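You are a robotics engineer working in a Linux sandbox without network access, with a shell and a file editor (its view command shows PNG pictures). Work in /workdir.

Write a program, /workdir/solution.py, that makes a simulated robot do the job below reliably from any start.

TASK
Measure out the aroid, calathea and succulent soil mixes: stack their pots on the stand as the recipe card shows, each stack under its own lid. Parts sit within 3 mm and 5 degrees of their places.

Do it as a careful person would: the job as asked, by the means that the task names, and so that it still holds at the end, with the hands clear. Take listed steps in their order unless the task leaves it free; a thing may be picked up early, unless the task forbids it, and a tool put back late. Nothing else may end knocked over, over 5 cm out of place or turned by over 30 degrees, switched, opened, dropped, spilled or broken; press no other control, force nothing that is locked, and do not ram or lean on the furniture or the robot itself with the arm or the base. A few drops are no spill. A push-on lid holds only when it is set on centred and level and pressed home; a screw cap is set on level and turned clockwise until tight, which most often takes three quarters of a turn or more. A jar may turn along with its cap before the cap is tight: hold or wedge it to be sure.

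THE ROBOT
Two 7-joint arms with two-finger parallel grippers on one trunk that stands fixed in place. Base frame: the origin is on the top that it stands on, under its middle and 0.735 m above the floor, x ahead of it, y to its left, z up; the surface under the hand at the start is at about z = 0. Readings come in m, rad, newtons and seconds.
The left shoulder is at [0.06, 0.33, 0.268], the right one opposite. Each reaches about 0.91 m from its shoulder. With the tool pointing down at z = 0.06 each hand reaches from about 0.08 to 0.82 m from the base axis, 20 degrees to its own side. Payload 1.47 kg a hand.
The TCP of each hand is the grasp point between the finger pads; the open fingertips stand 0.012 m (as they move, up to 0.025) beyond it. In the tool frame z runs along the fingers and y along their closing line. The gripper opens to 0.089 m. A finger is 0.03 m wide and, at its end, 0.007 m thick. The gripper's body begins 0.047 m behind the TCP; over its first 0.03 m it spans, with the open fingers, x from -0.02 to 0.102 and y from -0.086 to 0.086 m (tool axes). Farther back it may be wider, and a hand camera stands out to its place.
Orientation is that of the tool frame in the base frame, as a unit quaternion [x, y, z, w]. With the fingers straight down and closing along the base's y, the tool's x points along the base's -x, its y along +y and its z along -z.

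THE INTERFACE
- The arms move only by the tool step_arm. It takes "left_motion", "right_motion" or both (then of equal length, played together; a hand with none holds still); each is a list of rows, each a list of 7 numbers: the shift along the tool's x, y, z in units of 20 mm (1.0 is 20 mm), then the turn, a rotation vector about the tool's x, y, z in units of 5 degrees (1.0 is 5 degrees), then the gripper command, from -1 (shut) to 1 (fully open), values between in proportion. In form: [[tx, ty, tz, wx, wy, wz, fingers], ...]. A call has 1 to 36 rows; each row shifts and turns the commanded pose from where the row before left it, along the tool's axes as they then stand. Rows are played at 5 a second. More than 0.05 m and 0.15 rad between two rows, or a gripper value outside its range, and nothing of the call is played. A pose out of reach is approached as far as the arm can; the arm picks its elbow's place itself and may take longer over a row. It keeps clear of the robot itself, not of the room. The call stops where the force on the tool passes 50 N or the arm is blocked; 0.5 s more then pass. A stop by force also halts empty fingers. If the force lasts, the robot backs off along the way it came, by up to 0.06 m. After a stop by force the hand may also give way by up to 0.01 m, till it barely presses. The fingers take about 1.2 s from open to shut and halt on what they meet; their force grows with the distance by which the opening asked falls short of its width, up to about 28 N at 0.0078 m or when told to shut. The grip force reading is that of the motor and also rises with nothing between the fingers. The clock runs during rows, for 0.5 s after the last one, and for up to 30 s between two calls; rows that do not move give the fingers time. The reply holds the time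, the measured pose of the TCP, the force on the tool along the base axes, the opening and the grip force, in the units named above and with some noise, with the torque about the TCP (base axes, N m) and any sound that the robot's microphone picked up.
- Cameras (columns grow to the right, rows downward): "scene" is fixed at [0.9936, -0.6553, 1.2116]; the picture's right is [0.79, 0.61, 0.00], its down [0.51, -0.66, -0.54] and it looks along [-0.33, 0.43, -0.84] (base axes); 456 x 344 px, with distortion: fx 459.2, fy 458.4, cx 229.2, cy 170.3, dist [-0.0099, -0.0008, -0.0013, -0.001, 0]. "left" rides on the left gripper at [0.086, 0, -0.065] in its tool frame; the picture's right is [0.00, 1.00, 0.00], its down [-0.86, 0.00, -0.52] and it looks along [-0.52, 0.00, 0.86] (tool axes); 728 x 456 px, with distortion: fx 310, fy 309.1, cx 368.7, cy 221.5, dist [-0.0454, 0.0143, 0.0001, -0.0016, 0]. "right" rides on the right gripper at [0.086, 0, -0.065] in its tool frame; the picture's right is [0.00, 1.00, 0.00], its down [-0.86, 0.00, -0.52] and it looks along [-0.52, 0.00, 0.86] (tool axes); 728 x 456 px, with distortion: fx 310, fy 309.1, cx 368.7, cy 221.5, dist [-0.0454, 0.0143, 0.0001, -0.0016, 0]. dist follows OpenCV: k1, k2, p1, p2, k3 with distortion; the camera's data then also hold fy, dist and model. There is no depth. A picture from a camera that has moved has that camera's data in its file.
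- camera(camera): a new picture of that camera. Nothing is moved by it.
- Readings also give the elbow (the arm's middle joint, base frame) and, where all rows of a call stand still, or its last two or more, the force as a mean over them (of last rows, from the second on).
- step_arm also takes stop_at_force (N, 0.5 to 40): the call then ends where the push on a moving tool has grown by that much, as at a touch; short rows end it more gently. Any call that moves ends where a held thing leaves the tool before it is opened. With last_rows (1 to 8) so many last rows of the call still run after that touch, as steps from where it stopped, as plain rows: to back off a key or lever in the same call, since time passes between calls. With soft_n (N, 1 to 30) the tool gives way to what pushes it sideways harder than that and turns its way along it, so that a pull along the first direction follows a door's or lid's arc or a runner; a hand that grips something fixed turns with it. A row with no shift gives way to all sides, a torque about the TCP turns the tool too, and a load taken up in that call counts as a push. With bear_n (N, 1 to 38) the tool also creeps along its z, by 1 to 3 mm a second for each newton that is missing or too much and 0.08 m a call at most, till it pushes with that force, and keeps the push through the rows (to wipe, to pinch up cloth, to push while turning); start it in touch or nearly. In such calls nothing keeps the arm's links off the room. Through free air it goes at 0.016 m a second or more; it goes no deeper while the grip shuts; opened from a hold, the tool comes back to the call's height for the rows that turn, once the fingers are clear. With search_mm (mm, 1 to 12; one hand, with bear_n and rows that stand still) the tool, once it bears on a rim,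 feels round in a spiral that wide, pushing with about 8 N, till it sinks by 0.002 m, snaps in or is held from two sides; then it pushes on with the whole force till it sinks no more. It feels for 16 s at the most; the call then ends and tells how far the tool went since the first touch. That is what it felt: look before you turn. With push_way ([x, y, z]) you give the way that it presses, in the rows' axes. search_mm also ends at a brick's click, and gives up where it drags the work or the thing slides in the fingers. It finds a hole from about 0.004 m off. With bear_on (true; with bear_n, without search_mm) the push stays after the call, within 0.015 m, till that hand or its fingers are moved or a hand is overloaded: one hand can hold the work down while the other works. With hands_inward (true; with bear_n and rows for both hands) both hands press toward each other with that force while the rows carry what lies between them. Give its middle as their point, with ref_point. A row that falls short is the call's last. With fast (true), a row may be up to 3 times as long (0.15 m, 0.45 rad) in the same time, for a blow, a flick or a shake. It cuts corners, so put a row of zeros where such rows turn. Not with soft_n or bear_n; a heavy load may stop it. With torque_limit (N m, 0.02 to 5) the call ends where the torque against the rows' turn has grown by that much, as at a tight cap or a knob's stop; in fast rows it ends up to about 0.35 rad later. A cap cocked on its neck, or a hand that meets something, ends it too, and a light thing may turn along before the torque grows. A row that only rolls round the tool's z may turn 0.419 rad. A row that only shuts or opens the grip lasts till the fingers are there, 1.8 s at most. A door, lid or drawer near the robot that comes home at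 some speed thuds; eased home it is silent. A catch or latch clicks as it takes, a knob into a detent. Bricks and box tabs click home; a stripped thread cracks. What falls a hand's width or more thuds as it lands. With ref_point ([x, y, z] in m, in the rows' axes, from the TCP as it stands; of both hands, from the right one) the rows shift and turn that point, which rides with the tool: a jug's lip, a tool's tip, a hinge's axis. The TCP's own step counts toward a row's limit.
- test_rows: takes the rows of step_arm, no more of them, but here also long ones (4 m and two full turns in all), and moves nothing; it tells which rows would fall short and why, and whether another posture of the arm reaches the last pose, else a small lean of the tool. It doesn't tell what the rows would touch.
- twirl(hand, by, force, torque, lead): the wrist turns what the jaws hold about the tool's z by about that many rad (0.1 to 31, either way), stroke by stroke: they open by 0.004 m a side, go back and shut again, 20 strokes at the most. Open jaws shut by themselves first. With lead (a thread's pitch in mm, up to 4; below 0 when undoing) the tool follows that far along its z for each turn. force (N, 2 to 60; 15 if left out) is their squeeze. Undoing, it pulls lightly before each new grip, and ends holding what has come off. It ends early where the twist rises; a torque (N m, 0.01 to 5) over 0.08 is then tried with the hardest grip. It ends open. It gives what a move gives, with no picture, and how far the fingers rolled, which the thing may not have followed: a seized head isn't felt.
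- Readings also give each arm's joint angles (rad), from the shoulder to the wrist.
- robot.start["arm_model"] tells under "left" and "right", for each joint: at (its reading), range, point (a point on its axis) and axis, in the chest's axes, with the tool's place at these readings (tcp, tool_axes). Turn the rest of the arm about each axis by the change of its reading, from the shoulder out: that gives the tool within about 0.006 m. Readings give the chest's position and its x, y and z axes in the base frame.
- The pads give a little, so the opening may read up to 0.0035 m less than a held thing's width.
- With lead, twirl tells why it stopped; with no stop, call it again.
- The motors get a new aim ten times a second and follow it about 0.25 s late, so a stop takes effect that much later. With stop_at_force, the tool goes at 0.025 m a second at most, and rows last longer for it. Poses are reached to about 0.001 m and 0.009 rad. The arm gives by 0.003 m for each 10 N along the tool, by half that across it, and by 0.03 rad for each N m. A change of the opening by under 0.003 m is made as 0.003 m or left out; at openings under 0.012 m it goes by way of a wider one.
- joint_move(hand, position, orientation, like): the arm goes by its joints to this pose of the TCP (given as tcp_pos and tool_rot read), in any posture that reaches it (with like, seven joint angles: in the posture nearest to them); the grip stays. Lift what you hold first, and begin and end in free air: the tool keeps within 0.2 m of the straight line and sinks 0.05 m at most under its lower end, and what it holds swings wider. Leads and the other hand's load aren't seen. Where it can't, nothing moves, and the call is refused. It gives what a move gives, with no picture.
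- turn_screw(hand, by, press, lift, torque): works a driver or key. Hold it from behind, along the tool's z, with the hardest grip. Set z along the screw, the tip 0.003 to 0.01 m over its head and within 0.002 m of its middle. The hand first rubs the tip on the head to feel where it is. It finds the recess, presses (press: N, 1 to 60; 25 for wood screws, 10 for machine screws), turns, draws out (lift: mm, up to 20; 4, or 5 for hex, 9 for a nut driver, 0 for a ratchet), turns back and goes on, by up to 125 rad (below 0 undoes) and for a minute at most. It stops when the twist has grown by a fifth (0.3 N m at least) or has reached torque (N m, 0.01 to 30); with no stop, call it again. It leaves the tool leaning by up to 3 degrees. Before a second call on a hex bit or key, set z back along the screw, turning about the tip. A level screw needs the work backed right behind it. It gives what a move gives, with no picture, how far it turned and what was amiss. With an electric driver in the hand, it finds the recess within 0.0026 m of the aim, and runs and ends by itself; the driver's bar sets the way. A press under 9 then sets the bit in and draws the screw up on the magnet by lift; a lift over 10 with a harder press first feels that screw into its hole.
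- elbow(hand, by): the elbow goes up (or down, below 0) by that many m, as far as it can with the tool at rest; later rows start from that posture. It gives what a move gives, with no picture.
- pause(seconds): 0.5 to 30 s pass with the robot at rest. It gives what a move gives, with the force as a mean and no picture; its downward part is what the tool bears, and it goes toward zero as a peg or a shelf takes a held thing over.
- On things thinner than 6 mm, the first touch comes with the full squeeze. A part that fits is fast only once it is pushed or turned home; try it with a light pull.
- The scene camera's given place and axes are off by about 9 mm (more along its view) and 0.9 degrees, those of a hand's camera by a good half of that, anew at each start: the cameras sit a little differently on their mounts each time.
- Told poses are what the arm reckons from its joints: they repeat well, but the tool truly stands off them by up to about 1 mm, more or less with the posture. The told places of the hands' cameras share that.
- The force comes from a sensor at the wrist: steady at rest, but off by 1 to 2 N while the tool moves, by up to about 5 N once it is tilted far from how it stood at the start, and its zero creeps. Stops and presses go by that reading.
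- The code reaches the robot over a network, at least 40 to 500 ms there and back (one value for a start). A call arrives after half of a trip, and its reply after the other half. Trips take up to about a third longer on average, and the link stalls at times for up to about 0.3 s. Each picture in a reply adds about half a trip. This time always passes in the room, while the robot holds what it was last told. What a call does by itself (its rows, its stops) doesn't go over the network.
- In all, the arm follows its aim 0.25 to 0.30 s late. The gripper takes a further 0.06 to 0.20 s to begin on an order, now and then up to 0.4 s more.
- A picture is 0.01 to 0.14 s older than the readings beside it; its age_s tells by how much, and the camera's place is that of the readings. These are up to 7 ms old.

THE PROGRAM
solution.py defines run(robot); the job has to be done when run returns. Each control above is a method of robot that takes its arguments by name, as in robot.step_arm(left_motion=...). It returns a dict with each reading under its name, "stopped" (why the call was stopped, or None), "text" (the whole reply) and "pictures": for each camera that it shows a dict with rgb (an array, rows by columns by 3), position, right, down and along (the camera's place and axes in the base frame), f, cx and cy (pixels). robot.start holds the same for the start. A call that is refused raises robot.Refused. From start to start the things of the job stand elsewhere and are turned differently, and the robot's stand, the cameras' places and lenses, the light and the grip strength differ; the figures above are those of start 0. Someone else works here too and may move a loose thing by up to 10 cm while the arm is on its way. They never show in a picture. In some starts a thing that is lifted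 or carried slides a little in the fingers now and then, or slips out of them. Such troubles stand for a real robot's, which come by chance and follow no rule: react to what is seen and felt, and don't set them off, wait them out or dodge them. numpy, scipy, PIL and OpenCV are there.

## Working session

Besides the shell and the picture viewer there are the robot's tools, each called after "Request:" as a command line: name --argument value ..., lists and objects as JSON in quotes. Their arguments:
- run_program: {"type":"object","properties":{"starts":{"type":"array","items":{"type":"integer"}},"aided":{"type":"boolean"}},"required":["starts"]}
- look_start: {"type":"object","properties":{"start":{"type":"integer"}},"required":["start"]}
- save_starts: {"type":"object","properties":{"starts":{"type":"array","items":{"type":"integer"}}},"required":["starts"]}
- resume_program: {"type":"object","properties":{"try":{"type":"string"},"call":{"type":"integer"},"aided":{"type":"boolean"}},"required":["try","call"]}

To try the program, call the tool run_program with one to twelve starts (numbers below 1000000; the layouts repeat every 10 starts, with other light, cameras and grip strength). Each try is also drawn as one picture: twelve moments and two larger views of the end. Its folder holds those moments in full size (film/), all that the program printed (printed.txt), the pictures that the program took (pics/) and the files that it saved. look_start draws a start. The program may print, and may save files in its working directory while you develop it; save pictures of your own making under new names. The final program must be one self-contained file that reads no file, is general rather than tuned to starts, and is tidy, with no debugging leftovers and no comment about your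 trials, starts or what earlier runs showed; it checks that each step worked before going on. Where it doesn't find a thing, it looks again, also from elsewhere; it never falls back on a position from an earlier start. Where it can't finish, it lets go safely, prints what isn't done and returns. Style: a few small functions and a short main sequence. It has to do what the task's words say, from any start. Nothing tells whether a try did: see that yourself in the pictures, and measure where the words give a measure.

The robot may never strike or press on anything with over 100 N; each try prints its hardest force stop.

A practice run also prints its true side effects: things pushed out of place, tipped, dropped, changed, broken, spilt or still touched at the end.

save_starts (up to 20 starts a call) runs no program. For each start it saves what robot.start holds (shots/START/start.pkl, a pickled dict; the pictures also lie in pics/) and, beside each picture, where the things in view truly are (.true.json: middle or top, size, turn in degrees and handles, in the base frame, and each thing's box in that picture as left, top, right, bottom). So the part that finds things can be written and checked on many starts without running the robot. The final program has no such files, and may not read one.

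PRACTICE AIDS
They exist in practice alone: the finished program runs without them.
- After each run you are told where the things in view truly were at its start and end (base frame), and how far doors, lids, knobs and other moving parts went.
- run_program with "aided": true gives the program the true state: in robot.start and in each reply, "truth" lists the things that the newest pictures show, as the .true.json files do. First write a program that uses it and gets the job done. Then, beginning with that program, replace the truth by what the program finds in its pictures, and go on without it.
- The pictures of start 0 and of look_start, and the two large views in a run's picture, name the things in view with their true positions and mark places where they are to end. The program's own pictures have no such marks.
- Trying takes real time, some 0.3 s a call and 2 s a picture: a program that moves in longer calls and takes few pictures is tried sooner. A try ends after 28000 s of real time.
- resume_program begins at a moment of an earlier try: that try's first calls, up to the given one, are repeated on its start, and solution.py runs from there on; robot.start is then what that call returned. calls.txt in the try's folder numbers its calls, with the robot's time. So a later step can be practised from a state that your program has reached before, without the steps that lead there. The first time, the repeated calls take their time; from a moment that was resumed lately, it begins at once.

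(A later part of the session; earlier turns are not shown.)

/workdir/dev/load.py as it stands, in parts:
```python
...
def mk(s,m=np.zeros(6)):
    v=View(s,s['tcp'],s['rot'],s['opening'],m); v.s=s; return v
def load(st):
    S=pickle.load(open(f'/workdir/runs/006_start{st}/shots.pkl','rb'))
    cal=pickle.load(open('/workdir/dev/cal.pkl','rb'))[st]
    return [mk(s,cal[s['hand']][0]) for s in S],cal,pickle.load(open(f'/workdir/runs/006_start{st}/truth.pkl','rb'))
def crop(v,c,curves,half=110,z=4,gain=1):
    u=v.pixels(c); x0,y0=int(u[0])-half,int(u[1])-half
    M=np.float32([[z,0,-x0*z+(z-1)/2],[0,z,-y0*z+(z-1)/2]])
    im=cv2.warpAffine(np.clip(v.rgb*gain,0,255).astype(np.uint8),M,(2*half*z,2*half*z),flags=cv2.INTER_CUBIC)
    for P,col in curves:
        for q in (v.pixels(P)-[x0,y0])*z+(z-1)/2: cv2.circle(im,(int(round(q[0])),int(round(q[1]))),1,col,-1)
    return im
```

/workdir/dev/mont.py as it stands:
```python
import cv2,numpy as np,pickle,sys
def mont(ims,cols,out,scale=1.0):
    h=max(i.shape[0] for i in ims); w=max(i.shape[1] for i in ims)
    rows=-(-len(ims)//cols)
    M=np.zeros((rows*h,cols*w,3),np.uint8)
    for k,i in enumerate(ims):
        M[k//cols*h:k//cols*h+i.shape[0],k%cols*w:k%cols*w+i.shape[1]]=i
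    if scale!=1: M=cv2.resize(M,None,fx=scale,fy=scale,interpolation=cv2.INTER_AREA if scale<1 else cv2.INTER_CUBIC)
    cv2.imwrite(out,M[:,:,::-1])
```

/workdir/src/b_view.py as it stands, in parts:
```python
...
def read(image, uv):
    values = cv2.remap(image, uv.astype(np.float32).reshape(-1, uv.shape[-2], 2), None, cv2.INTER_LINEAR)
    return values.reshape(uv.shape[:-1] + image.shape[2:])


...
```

```bash
cd /workdir; grep -v "truth-held\|see_held\|refit" runs/009_start22/log.txt | cut -c1-200; tail -8 runs/009_start22/calls.txt | cut -c1-300
```

```text
  34    67    find_stand -> ('left', array([-2. , -1.2,  4.3,  1.7,  7.8, -2.8]), array([401.8, -77.7,  36. , 401.9,  14.4,  36. , 402.1, 106.4,  37.4]))
  38    73    find_recipe -> ([['coir', 'bark', 'perlite', 'bark', 'charcoal'], ['coir', 'coir', 'bark', 'coir', 'perlite'], ['grit', 'coir', 'grit', 'perlite']], array([270.,  -7.,  96.]))
  69   129    find_stand -> ('right', array([ 4.4, -7.5, 12.8,  0.6,  0.5,  1.2]), array([401.5, -77.1,  36. , 401.5,  15. ,  36. , 401.6, 106.9,  37.5]))
  69   129    find_things -> pic 30
        coir top[ 526.9 -181.3   45. ] tilt0 s0.62
        coir top[335.8 353.4  45. ] tilt0 s0.54
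        charcoal top[634.7  22.5  45. ] tilt0 s0.58
        bark top[ 388.5 -280.3   45. ] tilt0 s0.55
        coir top[ 351.7 -367.5   45. ] tilt0 s0.55
        bark top[ 481.9 -264.5   45. ] tilt0 s0.57
        coir top[539.1 127.3  45. ] tilt0 s0.55
        perlite top[ 478.3 -361.1   45. ] tilt0 s0.40
        bark top[466.3 246.4  45. ] tilt0 s0.51
        grit top[513.9 -77.6  45. ] tilt0 s0.54
        grit top[542.4 326.8  45. ] tilt0 s0.50
        succulent top[ 564.  -422.1   29. ] tilt0 s0.70
        perlite top[438.2 355.1  45. ] tilt0 s0.32
        aroid top[594.6 407.1  29. ] tilt0 s0.58
        perlite top[ 388.5 -190.3   45. ] tilt0 s0.38
        coir top[482.7 470.5  40.4] tilt22 s0.47
        calathea top[534.   38.4  29. ] tilt0 s0.54
         top[399.1  98.5  29.4] tilt10 s0.36
         top[398.5 -69.3  28.4] tilt10 s0.35
  72   154 pick left coir top[539.1 127.3  45. ] tilt0 s0.55 pic 30
  80   166    pick -> yaw 135 op 51.6 j1 0.74 held foot[-0.   0.  30.4] pitch-0.1 s0.60
  80   166 place mix 0 seat [401.8 -77.7  33. ]
  87   177 STOP left stopped in row 12 (left hand): the force on the tool changed by as much as was asked; the commanded pose now lies on the row's line, as far along as the tool got [402.2 -77.5  63.
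  87   177    feel True tcp-goal [0.4 0.2 4.5] F [-0.3 -0.1  0.6] foot z 33.5
  93   184    check_stack -> n=1 coir top[401.7 -77.3  69. ] tilt0 s0.53 off [ 0.3 -0.1]
  94   189 pick right coir top[ 526.9 -181.3   45. ] tilt0 s0.62 pic 36
 102   201    pick -> yaw -165 op 51.6 j1 0.66 held foot[ 0.1  0.  30.8] pitch-0.2 s0.62
 102   201 place mix 1 seat [401.5  15.   33. ]
 109   212 STOP right stopped in row 12 (right hand): the force on the tool changed by as much as was asked; the commanded pose now lies on the row's line, as far along as the tool got [401.5  14.5  6
 109   212    feel True tcp-goal [ 0.  -0.5  4.7] F [-0.2  0.1  0.7] foot z 33.7
 115   219    check_stack -> n=1 coir top[401.5  14.8  69. ] tilt0 s0.59 off [ 0.  -0.2]
 115   219 pick right grit top[513.9 -77.6  45. ] tilt0 s0.54 pic 42
 123   230    pick -> yaw -180 op 52.0 j1 0.82 held foot[-0.   0.  30.5] pitch0.2 s0.53
 123   230 place mix 2 seat [401.6 106.9  33. ]
 127   238 STOP right stopped in row 12 (right hand): the force on the tool changed by as much as was asked; the commanded pose now lies on the row's line, as far along as the tool got [401.8 107.   6
 127   238    feel True tcp-goal [0.3 0.1 4.6] F [-0.5 -0.3  0.7] foot z 33.6
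 133   246    check_stack -> n=1 grit top[402.5 107.1  69. ] tilt0 s0.50 off [0.9 0.1]
 134   251 pick left bark top[466.3 246.4  45. ] tilt0 s0.51 pic 48
 142   262    pick -> yaw 180 op 52.0 j1 1.00 held foot[ 1.  0. 31.] pitch0.1 s0.57
 142   262 place mix 0 seat [401.9 -77.7  63. ]
 150   276 STOP left stopped in row 13 (left hand): the force on the tool changed by as much as was asked; the commanded pose now lies on the row's line, as far along as the tool got [401.4 -78.2  93.
 150   276    feel True tcp-goal [ 0.6 -0.5  3.7] F [0.5 0.1 0.2] foot z 62.7
 156   284    check_stack -> n=2 bark top[402.1 -77.6  99. ] tilt0 s0.53 off [ 0.6 -0.5]
 156   284 pick left coir top[335.8 353.4  45. ] tilt0 s0.54 pic 54
 164   296    pick -> yaw 180 op 51.6 j1 1.04 held foot[-0.1  0.  31.2] pitch-0.1 s0.66
 164   296 place mix 1 seat [401.9  14.4  63. ]
 171   310 STOP left stopped in row 11 (left hand): the force on the tool changed by as much as was asked; the commanded pose now lies on the row's line, as far along as the tool got [402.1  14.4  94.
 171   310    feel True tcp-goal [0.1 0.  4.4] F [0.5 0.2 0.5] foot z 63.4
 177   318    check_stack -> n=2 coir top[400.9  14.7  99. ] tilt0 s0.61 off [-0.7 -0.2]
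 178   323 pick right coir top[ 351.7 -367.5   45. ] tilt0 s0.55 pic 60
 186   333    pick -> yaw -165 op 52.0 j1 0.80 held foot[-0.3 -0.  30.5] pitch0.2 s0.63
 186   333 place mix 2 seat [402.1 107.   63. ]
 194   349 STOP right stopped in row 10 (right hand): the force on the tool changed by as much as was asked; the commanded pose now lies on the row's line, as far along as the tool got [401.5 106.7  9
 194   349    feel True tcp-goal [-0.4 -0.3  4.6] F [-0.1 -0.1  0.6] foot z 63.6
 200   356    check_stack -> n=2 coir top[401.4 106.7  99. ] tilt0 s0.62 off [-0.2 -0.2]
 200   356 pick right perlite top[ 388.5 -190.3   45. ] tilt0 s0.38 pic 66
 208   369    pick -> yaw -255 op 52.0 j1 2.12 held foot[-0.8 -0.  31.5] pitch0.0 s0.39
 208   369 place mix 0 seat [401.8 -77.4  93. ]
 215   382 STOP right stopped in row 4 (right hand): the force on the tool changed by as much as was asked; the commanded pose now lies on the row's line, as far along as the tool got [400.2 -77.4 130
 215   382    feel True tcp-goal [ 0.2 -0.  11.3] F [ 0.  -0.5  0.9] foot z 100.3
 222   389 STOP right stopped in row 5 (right hand): the force on the tool changed by as much as was asked; the commanded pose now lies on the row's line, as far along as the tool got [400.8 -76.6 130
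 222   389    feel True tcp-goal [-0.4  0.8 11. ] F [ 0.  -0.3  0. ] foot z 99.9
 229   397 STOP right stopped in row 10 (right hand): the force on the tool changed by as much as was asked; the commanded pose now lies on the row's line, as far along as the tool got [401.  -75.8 12
 229   397    feel True tcp-goal [0.4 0.5 6.1] F [-0.2 -0.2  0.5] foot z 95.1
 235   404    check_stack -> n=3 perlite top[400.3 -76.1 129. ] tilt0 s0.47 off [-1.2  1. ]
 235   404 pick right bark top[ 481.9 -264.5   45. ] tilt0 s0.57 pic 74
 243   415    pick -> yaw -135 op 52.0 j1 1.95 held foot[ 0.1  0.  31.2] pitch0.0 s0.57
 243   415 place mix 1 seat [401.2  14.8  93. ]
 249   427 STOP right stopped in row 12 (right hand): the force on the tool changed by as much as was asked; the commanded pose now lies on the row's line, as far along as the tool got [401.7  15.1 12
 249   427    feel True tcp-goal [0.6 0.3 4.6] F [-0.2 -0.3  0. ] foot z 93.6
 255   434    check_stack -> n=3 bark top[401.4  14.8 129. ] tilt0 s0.56 off [-0.1 -0.1]
 256   439 pick left grit top[542.4 326.8  45. ] tilt0 s0.50 pic 80
 265   451    pick -> yaw 180 op 52.0 j1 1.96 held foot[-0.  -0.  30.3] pitch-0.1 s0.52
 265   451 place mix 2 seat [402.  106.3  93. ]
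 270   461 STOP left stopped in row 13 (left hand): the force on the tool changed by as much as was asked; the commanded pose now lies on the row's line, as far along as the tool got [402.1 105.8 123.
 270   461    feel True tcp-goal [ 0.  -0.5  4.4] F [0.2 0.1 0.1] foot z 93.4
 276   468    check_stack -> n=3 grit top[401.7 106.2 129. ] tilt0 s0.57 off [ 0.  -0.7]
 277   472 pick right bark top[ 388.5 -280.3   45. ] tilt0 s0.55 pic 86
 285   484    pick -> yaw -180 op 52.0 j1 1.62 held foot[ 0.2  0.  31. ] pitch0.0 s0.57
 285   484 place mix 0 seat [400.9 -76.6 123. ]
 291   496 STOP right stopped in row 12 (right hand): the force on the tool changed by as much as was asked; the commanded pose now lies on the row's line, as far along as the tool got [400.6 -76.8 15
 291   496    feel True tcp-goal [-0.1 -0.2  4.5] F [-0.2 -0.1  0.7] foot z 123.5
 297   504    check_stack -> n=4 bark top[400.3 -76.8 159. ] tilt0 s0.57 off [-1.1  0.4]
 298   508 pick left coir top[482.7 470.5  40.4] tilt22 s0.47 pic 92
 306   520    pick -> yaw 269 op 51.6 j1 1.50 held foot[-0.1  0.  31.4] pitch0.1 s0.49
 306   520 place mix 1 seat [401.8  14.4 123. ]
 313   533 STOP left stopped in row 3 (left hand): the force on the tool changed by as much as was asked; the commanded pose now lies on the row's line, as far along as the tool got [401.7  14.2 163.2
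 313   533    feel True tcp-goal [-0.2 -0.2 12.8] F [-0.1  0.1  0.6] foot z 131.8
 317   537 STOP left stopped in row 4 (left hand): the force on the tool changed by as much as was asked; the commanded pose now lies on the row's line, as far along as the tool got [403.3  13.7 163.2
 317   537    feel True tcp-goal [ 0.2 -0.7 12.8] F [ 0.2 -0.1  0.8] foot z 131.8
 321   540 STOP left stopped in row 4 (left hand): the force on the tool changed by as much as was asked; the commanded pose now lies on the row's line, as far along as the tool got [401.9  15.  163.1
 321   540    feel True tcp-goal [ 0.2 -0.4 12.3] F [0.1 0.1 0.5] foot z 131.3
 328   547 STOP left stopped in row 5 (left hand): the force on the tool changed by as much as was asked; the commanded pose now lies on the row's line, as far along as the tool got [400.5  15.1 163.3
 328   547    feel True tcp-goal [ 0.  -0.3 12.5] F [ 0.2 -0.2  0.4] foot z 131.5
 334   553 STOP left stopped in row 4 (left hand): the force on the tool changed by as much as was asked; the commanded pose now lies on the row's line, as far along as the tool got [399.8  14.1 163.2
 334   553    feel True tcp-goal [-0.1 -0.3 12.4] F [0.2 0.  0.5] foot z 131.4
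 338   557 STOP left stopped in row 4 (left hand): the force on the tool changed by as much as was asked; the commanded pose now lies on the row's line, as far along as the tool got [400.5  13.4 163.2
 338   557    feel True tcp-goal [ 0.   0.1 12.4] F [ 0.2 -0.2  0.6] foot z 131.4
 342   561 STOP left stopped in row 4 (left hand): the force on the tool changed by as much as was asked; the commanded pose now lies on the row's line, as far along as the tool got [401.6  12.8 163.1
 342   561    feel True tcp-goal [-0.1 -0.5 12.3] F [0.4 0.  0.7] foot z 131.3
 349   568 STOP left stopped in row 4 (left hand): the force on the tool changed by as much as was asked; the commanded pose now lies on the row's line, as far along as the tool got [403.6  15.1 163.2
 349   568    feel True tcp-goal [ 0.1  0.7 12.4] F [ 0.1 -0.2  0.7] foot z 131.4
 356   574 STOP left stopped in row 3 (left hand): the force on the tool changed by as much as was asked; the commanded pose now lies on the row's line, as far along as the tool got [404.3  15.9 163.2
 356   574    feel True tcp-goal [ 0.8  0.1 13.1] F [ 0.2 -0.2  0.6] foot z 132.1
 360   578 STOP left stopped in row 4 (left hand): the force on the tool changed by as much as was asked; the commanded pose now lies on the row's line, as far along as the tool got [402.1  16.4 163.3
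 360   578    feel True tcp-goal [ 0.1 -0.3 12.8] F [ 0.1 -0.3  0.5] foot z 131.8
 366   584 STOP left stopped in row 4 (left hand): the force on the tool changed by as much as was asked; the commanded pose now lies on the row's line, as far along as the tool got [401.   16.3 163.3
 366   584    feel True tcp-goal [ 0.5 -0.4 12.8] F [ 0.1 -0.1  0.4] foot z 131.8
 370   587 STOP left stopped in row 4 (left hand): the force on the tool changed by as much as was asked; the commanded pose now lies on the row's line, as far along as the tool got [399.2  15.7 163.2
 370   587    feel True tcp-goal [-0.1 -0.1 12.7] F [ 0.1 -0.1  0.6] foot z 131.7
 375   592 STOP left stopped in row 4 (left hand): the force on the tool changed by as much as was asked; the commanded pose now lies on the row's line, as far along as the tool got [399.1  14.3 163.3
 375   592    feel True tcp-goal [ 0.2 -0.1 12.8] F [0.1 0.  0.4] foot z 131.8
 382   599 STOP left stopped in row 3 (left hand): the force on the tool changed by as much as was asked; the commanded pose now lies on the row's line, as far along as the tool got [398.9  12.7 163.1
 382   599    feel True tcp-goal [-0.4 -0.3 12.6] F [0.5 0.  0.4] foot z 131.6
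 386   602 STOP left stopped in row 3 (left hand): the force on the tool changed by as much as was asked; the commanded pose now lies on the row's line, as far along as the tool got [400.4  11.7 163.2
 386   602    feel True tcp-goal [-0.1 -0.4 12.7] F [ 0.  -0.2  0.5] foot z 131.7
 393   609 STOP left stopped in row 4 (left hand): the force on the tool changed by as much as was asked; the commanded pose now lies on the row's line, as far along as the tool got [401.7  12.  163.1
 393   609    feel True tcp-goal [-0.3 -0.1 12.6] F [0.  0.1 0.5] foot z 131.6
 398   614 STOP left stopped in row 4 (left hand): the force on the tool changed by as much as was asked; the commanded pose now lies on the row's line, as far along as the tool got [403.6  13.3 163.5
 398   614    feel True tcp-goal [ 0.4  0.3 13. ] F [ 0.2 -0.2  0.7] foot z 132.0
 400   615 SETBACK in place the coir did not go into its seat pic 113
 401   617 set_down left
 403   622 STOP left stopped in row 6 (left hand): the force on the tool changed by as much as was asked; the commanded pose now lies on the row's line, as far along as the tool got [520.7 123.9  49.3
 403   622    feel True tcp-goal [ 1.2 -1.1 20.8] F [0.2 0.1 0.3] foot z 17.8
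 435   681    find_things -> pic 127
        coir top[506.1 125.1  45. ] tilt0 s0.56
        perlite top[ 477.9 -361.3   45. ] tilt0 s0.41
        charcoal top[634.7  22.3  45. ] tilt0 s0.61
        perlite top[438.  355.3  45. ] tilt0 s0.36
        succulent top[ 563.8 -422.1   29. ] tilt0 s0.70
        aroid top[594.4 407.3  29. ] tilt0 s0.59
        calathea top[534.   38.4  29. ] tilt0 s0.55
 436   692 pick left coir top[506.1 125.1  45. ] tilt0 s0.56 pic 127
 445   705    pick -> yaw 180 op 52.0 j1 2.38 held foot[-0.  -0.  30.9] pitch-0.1 s0.55
 445   705 place mix 1 seat [401.8  14.4 123. ]
 453   718 STOP left stopped in row 13 (left hand): the force on the tool changed by as much as was asked; the commanded pose now lies on the row's line, as far along as the tool got [402.8  14.2 154.
 453   718    feel True tcp-goal [-0.1 -0.2  4.2] F [0.2 0.3 0.5] foot z 123.2
 459   726    check_stack -> n=4 coir top[402.1  14.5 159. ] tilt0 s0.57 off [ 0.6 -0.5]
 459   726 pick left perlite top[438.  355.3  45. ] tilt0 s0.36 pic 133
 467   738    pick -> yaw 180 op 52.0 j1 1.55 held foot[ 0.4  0.  31.1] pitch-0.3 s0.35
 467   738 place mix 2 seat [402.1 106.1 123. ]
 472   748 STOP left stopped in row 12 (left hand): the force on the tool changed by as much as was asked; the commanded pose now lies on the row's line, as far along as the tool got [402.2 105.8 154.
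 472   748    feel True tcp-goal [ 0.3 -0.3  4.2] F [-0.4  0.1  0.7] foot z 123.2
 478   755    check_stack -> n=4 perlite top[402.4 106.2 159. ] tilt0 s0.41 off [ 0.8 -0.7]
 478   755 pick left charcoal top[634.7  22.3  45. ] tilt0 s0.61 pic 139
 486   766    pick -> yaw 180 op 52.0 j1 2.92 held foot[-0.9 -0.  30.5] pitch0.6 s0.58
 486   766 place mix 0 seat [401.2 -77.5 153. ]
 492   778 STOP left stopped in row 12 (left hand): the force on the tool changed by as much as was asked; the commanded pose now lies on the row's line, as far along as the tool got [401.9 -78.1 184.
 492   778    feel True tcp-goal [ 0.1 -0.6  4.6] F [-0.5  0.1  0.6] foot z 153.6
 498   785    check_stack -> n=5 charcoal top[400.9 -77.7 189. ] tilt0 s0.52 off [-0.6 -0.6]
 499   790 pick right perlite top[ 477.9 -361.3   45. ] tilt0 s0.41 pic 145
 507   802    pick -> yaw -180 op 51.2 j1 1.67 held foot[-0.6  0.  30. ] pitch-0.1 s0.42
 507   802 place mix 1 seat [401.8  14.7 153. ]
 512   814 STOP right stopped in row 12 (right hand): the force on the tool changed by as much as was asked; the commanded pose now lies on the row's line, as far along as the tool got [402.2  15.2 19
 512   814    feel True tcp-goal [0.3 0.5 4.4] F [-0.3  0.2  1. ] foot z 153.4
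 518   822    check_stack -> n=5 perlite top[401.6  15.1 189. ] tilt0 s0.41 off [0.1 0.2]
 519   827 pick left aroid top[594.4 407.3  29. ] tilt0 s0.59 pic 151
 527   836    pick -> yaw 180 op 52.8 j1 1.92 held foot[ 0.6  0.  31. ] pitch0.3 s0.54
 527   836 place mix 0 seat [401.5 -78.  183. ]
 533   851 STOP left stopped in row 13 (left hand): the force on the tool changed by as much as was asked; the commanded pose now lies on the row's line, as far along as the tool got [400.4 -78.8 214.
 533   851    feel True tcp-goal [-0.3 -0.8  4.7] F [0.  0.  0.8] foot z 183.7
 539   858    check_stack -> n=6 aroid top[400.9 -77.6 203. ] tilt0 s0.56 off [-0.5 -0.4]
 539   858 pick left calathea top[534.   38.4  29. ] tilt0 s0.55 pic 157
 540   860 SETBACK in pick a place was out of reach pic 157
 543   864 Traceback (most recent call last):
  File "solution.py", line 821, in run
    add_part(arms, table, *missing(table, recipe)[0])
    ~~~~~~~~^^^^^^^^^^^^^^^^^^^^^^^^^^^^^^^^^^^^^^^^^
  File "solution.py", line 790, in add_part
    pick(arm, table, thing)
    ~~~~^^^^^^^^^^^^^^^^^^^
  File "solution.py", line 871, in w
    try: r = f(*a, **k)
             ~^^^^^^^^^
  File "solution.py", line 661, in pick
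    above = look_over(arm, table, thing.top, arm.side * pose[3])
  File "solution.py", line 560, in look_over
    return look_from(arm, table, poses[np.argmax(table.room(arm, poses) > 0.016)])
  File "solution.py", line 551, in look_from
    travel(arm, table, pose)
    ~~~~~~^^^^^^^^^^^^^^^^^^
  File "solution.py", line 539, in travel
    return arm.move(*way, goal, stride=stride)
           ~~~~~~~~^^^^^^^^^^^^^^^^^^^^^^^^^^^
  File "solution.py", line 443, in move
    raise Setback(stopped or "a place was out of reach")
<run_path>.Setback: a place was out of reach

During handling of the above exception, another exception occurred:

Traceback (most recent call last):
  File "solution.py", line 888, in run
    try: _run(robot)
         ~~~~^^^^^^^
  File "solution.py", line 827, in run
    back_off(arm, table)
    ~~~~~~~~^^^^^^^^^^^^
  File "solution.py", line 803, in back_off
    let_go(arm)
    ~~~~~~^^^^^
  File "solution.py", line 704, in let_go
    arm.move(lifted(arm.pose, 0.05))
    ~~~~~~~~^^^^^^^^^^^^^^^^^^^^^^^^
  File "solution.py", line 443, in move
    raise Setback(stopped or "a place was out of reach")
<run_path>.Setback: a place was out of reach

 543   864 END j1 {'left': np.float64(-0.37), 'right': np.float64(-0.19)} cpu 59
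536 856.0 s step_arm
537 856.1 s camera
538 858.1 s step_arm
539 858.2 s camera
540 860.0 s step_arm
541 861.2 s step_arm
542 863.3 s step_arm
543 864.1 s step_arm
```

```bash
cd /workdir; awk '$1>=200 && $1<=236' runs/009_start22/log.txt | grep -v STOP | cut -c1-200; echo; awk '$1>=298 && $1<=330' runs/009_start22/log.txt | grep -v STOP| cut -c1-200; cat dev/load.py
```

```text
 200   356    check_stack -> n=2 coir top[401.4 106.7  99. ] tilt0 s0.62 off [-0.2 -0.2]
 200   356 pick right perlite top[ 388.5 -190.3   45. ] tilt0 s0.38 pic 66
 202   361    refit -> perlite top[ 390.9 -190.1   36.3] tilt20 s0.49
 204   363    refit -> perlite top[ 388.5 -189.9   45. ] tilt0 s0.47
 208   369       truth-held [ 0.7  0.1 -0. ] tilt 0
 208   369    see_held -> foot[-2.6 -0.9 32.7] pitch1.5 s0.49
 208   369    pick -> yaw -255 op 52.0 j1 2.12 held foot[-0.8 -0.  31.5] pitch0.0 s0.39
 208   369 place mix 0 seat [401.8 -77.4  93. ]
 211   377       truth-held [ 0.7  0.  -0.1] tilt 0
 211   377    see_held -> foot[ 0.7 -0.2 31.2] pitch0.2 s0.62
 215   382    feel True tcp-goal [ 0.2 -0.  11.3] F [ 0.  -0.5  0.9] foot z 100.3
 217   382       truth-held [-2.8  0.3  1.6] tilt 2
 217   382    see_held -> foot[ 0.6 -0.1 31. ] pitch0.2 s0.62
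 222   389    feel True tcp-goal [-0.4  0.8 11. ] F [ 0.  -0.3  0. ] foot z 99.9
 224   390       truth-held [-2.4  0.5  0.9] tilt 2
 224   390    see_held -> foot[ 0.9  0.  30.6] pitch0.2 s0.62
 229   397    feel True tcp-goal [0.4 0.5 6.1] F [-0.2 -0.2  0.5] foot z 95.1
 235   404    check_stack -> n=3 perlite top[400.3 -76.1 129. ] tilt0 s0.47 off [-1.2  1. ]
 235   404 pick right bark top[ 481.9 -264.5   45. ] tilt0 s0.57 pic 74

 298   508 pick left coir top[482.7 470.5  40.4] tilt22 s0.47 pic 92
 300   512    refit -> coir top[482.3 469.   45. ] tilt0 s0.49
 302   514    refit -> coir top[482.3 469.   45. ] tilt0 s0.41
 306   520       truth-held [-5.1  0.2  2. ] tilt 22
 306   520    see_held -> foot[-11.3   0.7  32.2] pitch22.1 s0.65
 306   520    pick -> yaw 269 op 51.6 j1 1.50 held foot[-0.1  0.  31.4] pitch0.1 s0.49
 306   520 place mix 1 seat [401.8  14.4 123. ]
 309   528       truth-held [-5.6  0.3  2.2] tilt 22
 309   528    see_held -> foot[-12.    0.4  32.8] pitch23.4 s0.64
 313   533    feel True tcp-goal [-0.2 -0.2 12.8] F [-0.1  0.1  0.6] foot z 131.8
 315   534       truth-held [-4.4  0.2  1.8] tilt 22
 315   534    see_held -> foot[-11.4   0.3  32.3] pitch23.2 s0.60
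 317   537    feel True tcp-goal [ 0.2 -0.7 12.8] F [ 0.2 -0.1  0.8] foot z 131.8
 319   538       truth-held [-5.2  0.1  1.8] tilt 23
 319   538    see_held -> foot[-11.    0.1  32.4] pitch23.1 s0.63
 321   540    feel True tcp-goal [ 0.2 -0.4 12.3] F [0.1 0.1 0.5] foot z 131.3
 323   541       truth-held [-5.9  0.   1.5] tilt 22
 323   541    see_held -> foot[-10.7   0.3  32.6] pitch22.6 s0.64
 328   547    feel True tcp-goal [ 0.  -0.3 12.5] F [ 0.2 -0.2  0.4] foot z 131.5
 330   548       truth-held [-5.5  0.   1.5] tilt 21
 330   548    see_held -> foot[-10.7   0.1  32.4] pitch22.2 s0.60
import sys,pickle,glob,os,time
sys.path.insert(0,'/workdir/dev')
from mont import mont
exec(''.join(open(f).read() for f in sorted(glob.glob('/workdir/src/[a-y]_*.py'))))
np.set_printoptions(precision=2,suppress=True,linewidth=170)
STARTS=[20,22,24,25,26,29,31,33]
def mk(s,m=np.zeros(6)):
    v=View(s,s['tcp'],s['rot'],s['opening'],m); v.s=s; return v
def load(st):
    S=pickle.load(open(f'/workdir/runs/006_start{st}/shots.pkl','rb'))
    cal=pickle.load(open('/workdir/dev/cal.pkl','rb'))[st]
    return [mk(s,cal[s['hand']][0]) for s in S],cal,pickle.load(open(f'/workdir/runs/006_start{st}/truth.pkl','rb'))
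def crop(v,c,curves,half=110,z=4,gain=1):
    u=v.pixels(c); x0,y0=int(u[0])-half,int(u[1])-half
    M=np.float32([[z,0,-x0*z+(z-1)/2],[0,z,-y0*z+(z-1)/2]])
    im=cv2.warpAffine(np.clip(v.rgb*gain,0,255).astype(np.uint8),M,(2*half*z,2*half*z),flags=cv2.INTER_CUBIC)
    for P,col in curves:
        for q in (v.pixels(P)-[x0,y0])*z+(z-1)/2: cv2.circle(im,(int(round(q[0])),int(round(q[1]))),1,col,-1)
    return im
```

```bash
cd /workdir; cat > /tmp/j.py <<'E'
import pickle, numpy as np, sys
np.set_printoptions(precision=2, suppress=True, linewidth=200)
for st in (21,22):
    S=pickle.load(open(f"runs/009_start{st}/shots.pkl","rb"))
    print(st)
    for i,s in enumerate(S):
        if (st==21 and (i>=60 or i<30)) or (st==22 and s["tag"][0]=="see_held" and s["tag"][1]=="pick") or (st==22 and i>150): print(i,s["hand"][0],s["tcp"],s["j"],s["tag"][:3])
E
python3 /tmp/j.py
```

```text
21
0 l [0.39 0.04 0.27] [ 0.58 -0.34  0.25  2.37 -0.32  0.83  1.02] ['look_from', 'find_stand', 'run']
1 l [ 0.35 -0.08  0.14] [ 0.65  0.23  0.32  2.05 -0.1   0.88  1.01] ['look_from', 'look_over', 'find_stand']
2 l [0.35 0.01 0.14] [0.54 0.   0.28 2.33 0.01 0.81 0.81] ['look_from', 'look_over', 'find_stand']
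3 l [0.35 0.1  0.14] [ 0.47 -0.2   0.19  2.53  0.04  0.81  0.63] ['look_from', 'look_over', 'find_stand']
4 l [ 0.4  -0.04  0.15] [ 0.54  0.2   0.3   2.06 -0.07  0.9   2.27] ['look_from', 'look_over', 'find_stand']
5 l [ 0.37 -0.02  0.25] [ 0.52 -0.02  0.34  2.01  0.01  1.14  1.64] ['look_from', 'look_over', 'find_stand']
6 l [0.4  0.06 0.15] [ 0.44  0.    0.23  2.29 -0.    0.85 -0.91] ['look_from', 'look_over', 'find_stand']
7 l [0.47 0.08 0.27] [ 0.34 -0.08  0.1   2.05  0.28  1.07 -1.25] ['look_from', 'overview', 'find_stand']
8 l [0.48 0.32 0.27] [ 0.12 -0.18 -0.21  2.12  0.24  1.23 -1.75] ['look_from', 'overview', 'find_stand']
9 l [0.5  0.42 0.27] [-0.17 -0.28 -0.05  2.29  0.05  0.88 -0.25] ['look_from', 'overview', 'find_stand']
10 l [0.45 0.42 0.27] [-0.43 -0.34  0.3   2.29 -0.17  1.1   1.32] ['look_from', 'overview', 'find_stand']
11 l [0.47 0.16 0.27] [-0.22 -0.06  0.72  1.97 -0.21  1.31  1.96] ['look_from', 'overview', 'find_stand']
12 l [0.5  0.12 0.27] [-0.08 -0.16  0.55  2.14 -0.04  0.9   0.49] ['look_from', 'overview', 'find_stand']
13 l [0.37 0.3  0.27] [-0.05 -0.82  0.14  2.66  0.09  1.04  0.02] ['look_from', 'overview', 'find_stand']
14 l [0.41 0.06 0.33] [0.12 0.32 0.47 1.41 0.18 1.91 0.62] ['look_from', 'find_recipe', 'run']
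15 l [0.41 0.   0.32] [0.24 0.46 0.5  1.23 0.16 1.93 0.76] ['look_from', 'find_recipe', 'run']
16 r [0.39 0.04 0.27] [ 0.7  -0.11  0.26  2.13 -0.42  0.9   1.19] ['look_from', 'find_stand', 'run']
17 r [ 0.35 -0.07  0.14] [ 0.65 -0.13  0.07  2.47  0.02  0.8   0.71] ['look_from', 'look_over', 'find_stand']
18 r [0.35 0.02 0.14] [ 0.71  0.08  0.16  2.23 -0.02  0.83  0.89] ['look_from', 'look_over', 'find_stand']
19 r [0.35 0.11 0.14] [ 0.79  0.3   0.21  1.94 -0.08  0.91  1.04] ['look_from', 'look_over', 'find_stand']
20 r [0.39 0.07 0.15] [ 0.87  0.26  0.01  1.97 -0.01  0.92  2.28] ['look_from', 'look_over', 'find_stand']
21 r [0.37 0.05 0.25] [0.82 0.06 0.07 1.92 0.   1.16 1.68] ['look_from', 'look_over', 'find_stand']
22 r [ 0.4  -0.03  0.15] [ 0.65  0.06  0.07  2.22 -0.01  0.87 -0.84] ['look_from', 'look_over', 'find_stand']
23 r [ 0.47 -0.08  0.27] [ 0.51 -0.09 -0.06  2.06  0.27  1.06 -1.24] ['look_from', 'overview', 'find_stand']
24 r [ 0.48 -0.32  0.27] [ 0.39 -0.2  -0.46  2.12  0.18  1.22 -1.7 ] ['look_from', 'overview', 'find_stand']
25 r [ 0.5  -0.42  0.27] [ 0.05 -0.29 -0.26  2.29 -0.03  0.87 -0.19] ['look_from', 'overview', 'find_stand']
26 r [ 0.45 -0.42  0.27] [-0.21 -0.32  0.1   2.28 -0.24  1.12  1.38] ['look_from', 'overview', 'find_stand']
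27 r [ 0.47 -0.16  0.27] [ 0.01 -0.05  0.5   1.98 -0.23  1.3   1.97] ['look_from', 'overview', 'find_stand']
28 r [ 0.5  -0.12  0.27] [ 0.1  -0.14  0.37  2.13 -0.09  0.91  0.52] ['look_from', 'overview', 'find_stand']
29 r [ 0.37 -0.3   0.27] [ 0.07 -0.81  0.04  2.66  0.    1.03  0.09] ['look_from', 'overview', 'find_stand']
60 l [0.45 0.32 0.14] [ 1.01 -0.26 -0.97  2.48 -0.29  0.83  0.25] ['look_from', 'look_over', 'pick']
61 l [0.5  0.32 0.08] [ 1.03  0.25 -1.    2.35  0.33  0.69 -0.22] ['look_from', 'pick', 'add_part']
62 l [0.45 0.1  0.27] [ 1.64 -0.41 -1.07  2.15 -0.16  1.05 -0.91] ['look_from', 'overview', 'survey']
63 l [0.46 0.34 0.27] [ 1.24 -0.75 -1.11  2.18 -0.42  1.31 -1.23] ['look_from', 'overview', 'survey']
64 l [0.48 0.44 0.27] [ 0.64 -0.52 -0.81  2.33 -0.41  0.96  0.06] ['look_from', 'overview', 'survey']
65 l [0.43 0.44 0.27] [ 0.28 -0.43 -0.37  2.34 -0.44  1.18  1.49] ['look_from', 'overview', 'survey']
66 l [0.45 0.18 0.27] [ 0.47 -0.15  0.04  2.08 -0.25  1.3   1.98] ['look_from', 'overview', 'survey']
67 l [0.48 0.14 0.27] [ 0.65 -0.23 -0.15  2.23 -0.2   0.92  0.61] ['look_from', 'overview', 'survey']
68 l [0.35 0.32 0.27] [ 0.46 -0.97 -0.31  2.7  -0.35  1.15  0.35] ['look_from', 'overview', 'survey']
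69 r [ 0.45 -0.1   0.27] [ 1.11 -0.22 -0.63  2.15  0.11  1.04 -1.13] ['look_from', 'overview', 'survey']
70 r [ 0.46 -0.34  0.27] [ 0.88 -0.43 -0.91  2.2  -0.08  1.22 -1.52] ['look_from', 'overview', 'survey']
71 r [ 0.48 -0.44  0.27] [ 0.34 -0.41 -0.56  2.34 -0.19  0.91 -0.12] ['look_from', 'overview', 'survey']
72 r [ 0.43 -0.44  0.27] [ 0.01 -0.4  -0.14  2.34 -0.34  1.14  1.42] ['look_from', 'overview', 'survey']
73 r [ 0.45 -0.18  0.27] [ 0.21 -0.15  0.28  2.08 -0.22  1.29  1.96] ['look_from', 'overview', 'survey']
74 r [ 0.48 -0.14  0.27] [ 0.36 -0.23  0.12  2.23 -0.12  0.91  0.54] ['look_from', 'overview', 'survey']
22
32 l [0.54 0.13 0.04] [ 0.74  0.47 -0.35  2.03  0.25  0.68 -0.56] ['see_held', 'pick', 'add_part']
38 r [ 0.53 -0.18  0.04] [ 0.66  0.39 -0.35  2.16  0.23  0.63 -0.12] ['see_held', 'pick', 'add_part']
44 r [ 0.51 -0.08  0.04] [ 0.82  0.46 -0.32  2.04  0.22  0.67  0.36] ['see_held', 'pick', 'add_part']
50 l [0.47 0.25 0.04] [ 1.    0.25 -0.76  2.45  0.34  0.54 -0.04] ['see_held', 'pick', 'add_part']
56 l [0.34 0.35 0.04] [ 1.04 -0.6  -1.33  2.85 -0.98  0.72  0.6 ] ['see_held', 'pick', 'add_part']
62 r [ 0.35 -0.37  0.04] [ 0.8  -0.27 -1.05  2.85 -0.53  0.48 -0.02] ['see_held', 'pick', 'add_part']
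68 r [ 0.39 -0.19  0.04] [ 2.12 -0.14 -1.76  2.65 -0.31  0.48  1.94] ['see_held', 'pick', 'add_part']
76 r [ 0.48 -0.26  0.04] [ 1.95 -0.93 -1.75  2.31 -1.17  1.04  0.17] ['see_held', 'pick', 'add_part']
82 l [0.54 0.33 0.04] [ 1.96 -1.02 -1.81  2.1  -1.17  1.12  0.76] ['see_held', 'pick', 'add_part']
88 r [ 0.39 -0.28  0.04] [ 1.62 -1.14 -1.55  2.62 -1.33  1.21  1.06] ['see_held', 'pick', 'add_part']
94 l [0.48 0.47 0.04] [ 1.5  -1.06 -1.73  2.24 -1.24  1.14  2.05] ['see_held', 'pick', 'add_part']
129 l [0.51 0.12 0.04] [ 2.38 -1.17 -1.74  2.05 -1.27  1.24  1.21] ['see_held', 'pick', 'add_part']
135 l [0.44 0.36 0.04] [ 1.55 -1.43 -1.55  2.45 -1.46  1.48  0.86] ['see_held', 'pick', 'add_part']
141 l [0.64 0.02 0.04] [ 2.92 -1.4  -1.74  1.28 -1.36  1.45  1.03] ['see_held', 'pick', 'add_part']
147 r [ 0.48 -0.36  0.04] [ 1.67 -1.64 -1.5   2.31 -1.57  1.67  0.83] ['see_held', 'pick', 'add_part']
151 l [0.54 0.41 0.12] [ 1.85 -1.72 -1.23  2.   -1.57  1.94  0.69] ['look_from', 'look_over', 'pick']
152 l [0.59 0.41 0.06] [ 1.95 -1.7  -1.38  1.83 -1.64  1.79  0.62] ['look_from', 'pick', 'add_part']
153 l [0.59 0.41 0.04] [ 1.92 -1.72 -1.42  1.85 -1.67  1.74  0.61] ['see_held', 'pick', 'add_part']
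154 l [ 0.4  -0.08  0.24] [ 2.93 -1.06 -1.41  1.68 -1.05  1.66  1.53] ['see_held', 'check_held', 'place']
155 l [ 0.35 -0.08  0.29] [ 2.92 -0.97 -1.31  1.69 -0.94  1.72  1.6 ] ['look_from', 'look_over', 'check_stack']
156 l [ 0.4  -0.08  0.26] [ 2.94 -1.03 -1.41  1.64 -1.01  1.68  1.51] ['look_from', 'check_stack', 'add_part']
```

```bash
cd /workdir; ls runs/009_start21/film runs/009_start22/film; python3 -c "
from PIL import Image
print(Image.open('runs/009_start21/film.png').size)"
```

```text
runs/009_start21/film:
00_0s.png
01_17s.png
02_45s.png
03_68s.png
04_91s.png
05_119s.png
06_162s.png
07_203s.png
08_238s.png
09_285s.png
10_356s.png
11_410s.png

runs/009_start22/film:
00_0s.png
01_35s.png
02_64s.png
03_105s.png
04_150s.png
05_212s.png
06_269s.png
07_380s.png
08_472s.png
09_650s.png
10_770s.png
11_864s.png
(1280, 1000)
```

View /workdir/runs/009_start21/film.png

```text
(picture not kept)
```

```bash
cd /workdir; cat > dev/kin.py <<'E'
import pickle, numpy as np
from scipy.spatial.transform import Rotation as R
from scipy.optimize import least_squares
np.set_printoptions(precision=2, suppress=True, linewidth=200)
st=pickle.load(open('/workdir/shots/0/start.pkl','rb'))
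M=st['arm_model']['left']
def fk(q):
    T=np.eye(4); pts=[]
    for j,a in zip(M['joints'],q):
        pts.append(T[:3,:3]@j['point']+T[:3,3])
        r=R.from_rotvec(np.array(j['axis'])*(a-j['at'])).as_matrix(); S=np.eye(4); S[:3,:3]=r; S[:3,3]=j['point']-r@j['point']; T=T@S
    return T[:3,:3]@M['tcp']+T[:3,3]+[0,0,.268], T[:3,:3]@np.array(M['tool_axes']).T, np.array(pts)+[0,0,.268]
def ik(pose,j1,q0=np.array([.6,-.4,-.8,2.3,-.3,1.1,0])):
    A=R.from_euler("ZY",[pose[3],pose[4]+180],degrees=True).as_matrix()
    def f(x):
        p,r,_=fk(np.r_[j1,x]); return np.r_[p-pose[:3],0.3*R.from_matrix(r.T@A).as_rotvec()]
    s=least_squares(f,q0[1:]); return np.r_[j1,s.x],s.cost
if __name__=="__main__":
    print(M.keys()); print(fk(st['left_joint angles']))
    for pose in ([.42,.48,.3,180,0],[.46,.45,.3,180,0],[.346,.318,.27,180,15],[.37,.3,.27,180,15],[.42,.3,.27,180,5],[.28,.35,.135,180,0],[.33,.35,.135,180,0],[.33,.35,.04,180,0],[.39,.04,.27,180,25]):
        for j1 in (0.2,0.7,1.1):
            q,c=ik(np.array(pose),j1); print(pose,q,"%.0e"%c,"elbow",fk(q)[2][3])
E
python3 dev/kin.py
```

```text
dict_keys(['at', 'range', 'point', 'axis', 'slides', 'tcp', 'tool_axes'])Traceback (most recent call last):
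  File "/workdir/dev/kin.py", line 19, in <module>
    print(M.keys()); print(fk(st['left_joint angles']))
                           ~~^^^^^^^^^^^^^^^^^^^^^^^^^
  File "/workdir/dev/kin.py", line 9, in fk
    for j,a in zip(M['joints'],q):
                   ~^^^^^^^^^^
KeyError: 'joints'
```

```bash
cd /workdir; sed -i "s/for j,a in zip(M\['joints'\],q):/for j,a in zip([dict(at=M['at'][i],point=np.array(M['point'][i]),axis=M['axis'][i]) for i in range(7)],q):/" dev/kin.py; python3 dev/kin.py
```

```text
dict_keys(['at', 'range', 'point', 'axis', 'slides', 'tcp', 'tool_axes'])
(array([0.37, 0.12, 0.31]), array([[-1.,  0., -0.],
       [ 0.,  1., -0.],
       [ 0., -0., -1.]]), array([[0.06, 0.33, 0.27],
       [0.06, 0.33, 0.27],
       [0.01, 0.43, 0.54],
       [0.05, 0.4 , 0.56],
       [0.32, 0.17, 0.55],
       [0.32, 0.17, 0.55],
       [0.37, 0.12, 0.46]]))
[0.42, 0.48, 0.3, 180, 0] [ 0.2  -0.35 -0.51  2.14 -0.17  1.32 -0.24] 1e-23 elbow [0.01 0.37 0.56]
[0.42, 0.48, 0.3, 180, 0] [ 0.7  -0.53 -0.88  2.12 -0.41  1.39 -0.03] 4e-24 elbow [-0.    0.44  0.54]
[0.42, 0.48, 0.3, 180, 0] [ 1.1  -0.89 -1.02  2.08 -0.72  1.61  0.26] 1e-22 elbow [0.   0.54 0.47]
[0.46, 0.45, 0.3, 180, 0] [ 0.2  -0.23 -0.44  2.05 -0.1   1.3  -0.2 ] 4e-22 elbow [0.04 0.36 0.56]
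[0.46, 0.45, 0.3, 180, 0] [ 0.7  -0.34 -0.86  2.05 -0.26  1.33 -0.06] 3e-28 elbow [0.04 0.4  0.56]
[0.46, 0.45, 0.3, 180, 0] [ 1.1  -0.6  -1.09  2.02 -0.53  1.45  0.17] 1e-26 elbow [0.04 0.48 0.52]
[0.346, 0.318, 0.27, 180, 15] [ 0.2  -0.93 -0.11  2.71 -0.14  1.1   0.17] 2e-22 elbow [-0.14  0.38  0.48]
[0.346, 0.318, 0.27, 180, 15] [ 0.7  -1.05 -0.46  2.68 -0.53  1.24  0.53] 2e-28 elbow [-0.1   0.5   0.45]
[0.346, 0.318, 0.27, 180, 15] [ 1.1  -1.27 -0.65  2.64 -0.8   1.49  0.8 ] 1e-23 elbow [-0.03  0.58  0.4 ]
[0.37, 0.3, 0.27, 180, 15] [ 0.2  -0.81 -0.07  2.66 -0.1   1.04  0.19] 6e-22 elbow [-0.11  0.37  0.51]
[0.37, 0.3, 0.27, 180, 15] [ 0.7  -0.91 -0.45  2.63 -0.49  1.15  0.52] 3e-18 elbow [-0.08  0.48  0.49]
[0.37, 0.3, 0.27, 180, 15] [ 1.1  -1.11 -0.67  2.59 -0.78  1.37  0.79] 2e-28 elbow [-0.02  0.56  0.43]
[0.42, 0.3, 0.27, 180, 5] [ 0.2  -0.47 -0.1   2.38 -0.06  1.14  0.13] 6e-25 elbow [-0.02  0.35  0.55]
[0.42, 0.3, 0.27, 180, 5] [ 0.7  -0.54 -0.51  2.37 -0.3   1.18  0.35] 5e-23 elbow [-0.01  0.42  0.54]
[0.42, 0.3, 0.27, 180, 5] [ 1.1  -0.72 -0.79  2.35 -0.55  1.29  0.57] 1e-24 elbow [0.02 0.49 0.51]
[0.28, 0.35, 0.135, 180, 0] [ 0.2  -0.88 -0.33  2.98 -0.29  1.04  0.14] 2e-23 elbow [-0.13  0.39  0.49]
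[0.28, 0.35, 0.135, 180, 0] [ 0.7  -1.14 -0.82  2.93 -0.76  1.29  0.54] 7e-27 elbow [-0.11  0.52  0.42]
[0.28, 0.35, 0.135, 180, 0] [ 1.1  -1.64 -1.03  2.87 -1.06  1.78  0.86] 2e-27 elbow [-0.03  0.61  0.27]
[0.33, 0.35, 0.135, 180, 0] [ 0.2  -0.61 -0.29  2.85 -0.21  0.89  0.09] 1e-24 elbow [-0.06  0.37  0.54]
[0.33, 0.35, 0.135, 180, 0] [ 0.7  -0.79 -0.8   2.81 -0.63  1.05  0.43] 2e-20 elbow [-0.06  0.48  0.5 ]
[0.33, 0.35, 0.135, 180, 0] [ 1.1  -1.25 -1.08  2.75 -1.01  1.44  0.76] 1e-20 elbow [-0.02  0.59  0.38]
[0.33, 0.35, 0.04, 180, 0] [ 0.2  -0.25 -0.33  2.95 -0.19  0.44  0.05] 4e-27 elbow [0.04 0.35 0.56]
[0.33, 0.35, 0.04, 180, 0] [ 0.7  -0.35 -0.93  2.92 -0.6   0.51  0.34] 2e-19 elbow [0.03 0.41 0.55]
[0.33, 0.35, 0.04, 180, 0] [ 1.1  -0.84 -1.41  2.85 -1.18  0.93  0.74] 3e-17 elbow [0.01 0.54 0.47]
[0.39, 0.04, 0.27, 180, 25] [ 0.2  -0.41  0.59  2.38 -0.11  0.8   0.85] 2e-29 elbow [-0.02  0.32  0.55]
[0.39, 0.04, 0.27, 180, 25] [ 0.7  -0.34  0.14  2.37 -0.37  0.84  1.05] 2e-22 elbow [0.02 0.36 0.56]
[0.39, 0.04, 0.27, 180, 25] [ 1.1  -0.34 -0.22  2.36 -0.53  0.9   1.17] 1e-25 elbow [0.05 0.38 0.56]
```

```bash
cd /workdir; cat >> dev/load.py <<'E'
def shots(run):
    S=pickle.load(open(f'/workdir/runs/{run}/shots.pkl','rb'))
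    return S
def vw(s):
    s=dict(s,rgb=cv2.imdecode(s['jpg'],1)); return mk(s,s['mount'])
E
cat > /tmp/a.py <<'E'
exec(open('/workdir/dev/load.py').read())
S=shots('009_start22')
print(S[68]['truth'][0])
ims=[]
for i in (66,67,68,69,92,93,94,95):
    s=S[i]; v=vw(s)
    c=np.array([.3885,-.19,.045]) if i<69 else (np.array([.4823,.469,.04]) if 92<=i<94 else s['held']['top'])
    ims.append(crop(v,c,[],half=110,z=2))
mont(ims,4,'/workdir/v/a.png',1)
E
python3 /tmp/a.py; cat dev/mont.py
```

```text
{'name': 'coco coir pot', 'centre': [0.401, 0.015, 0.051], 'size': [0.052, 0.052, 0.036], 'yaw': 121.0, 'tilt': 0, 'foot_top_z': [0.033, 0.069]}
import cv2,numpy as np,pickle,sys
def mont(ims,cols,out,scale=1.0):
    h=max(i.shape[0] for i in ims); w=max(i.shape[1] for i in ims)
    rows=-(-len(ims)//cols)
    M=np.zeros((rows*h,cols*w,3),np.uint8)
    for k,i in enumerate(ims):
        M[k//cols*h:k//cols*h+i.shape[0],k%cols*w:k%cols*w+i.shape[1]]=i
    if scale!=1: M=cv2.resize(M,None,fx=scale,fy=scale,interpolation=cv2.INTER_AREA if scale<1 else cv2.INTER_CUBIC)
    cv2.imwrite(out,M[:,:,::-1])
```

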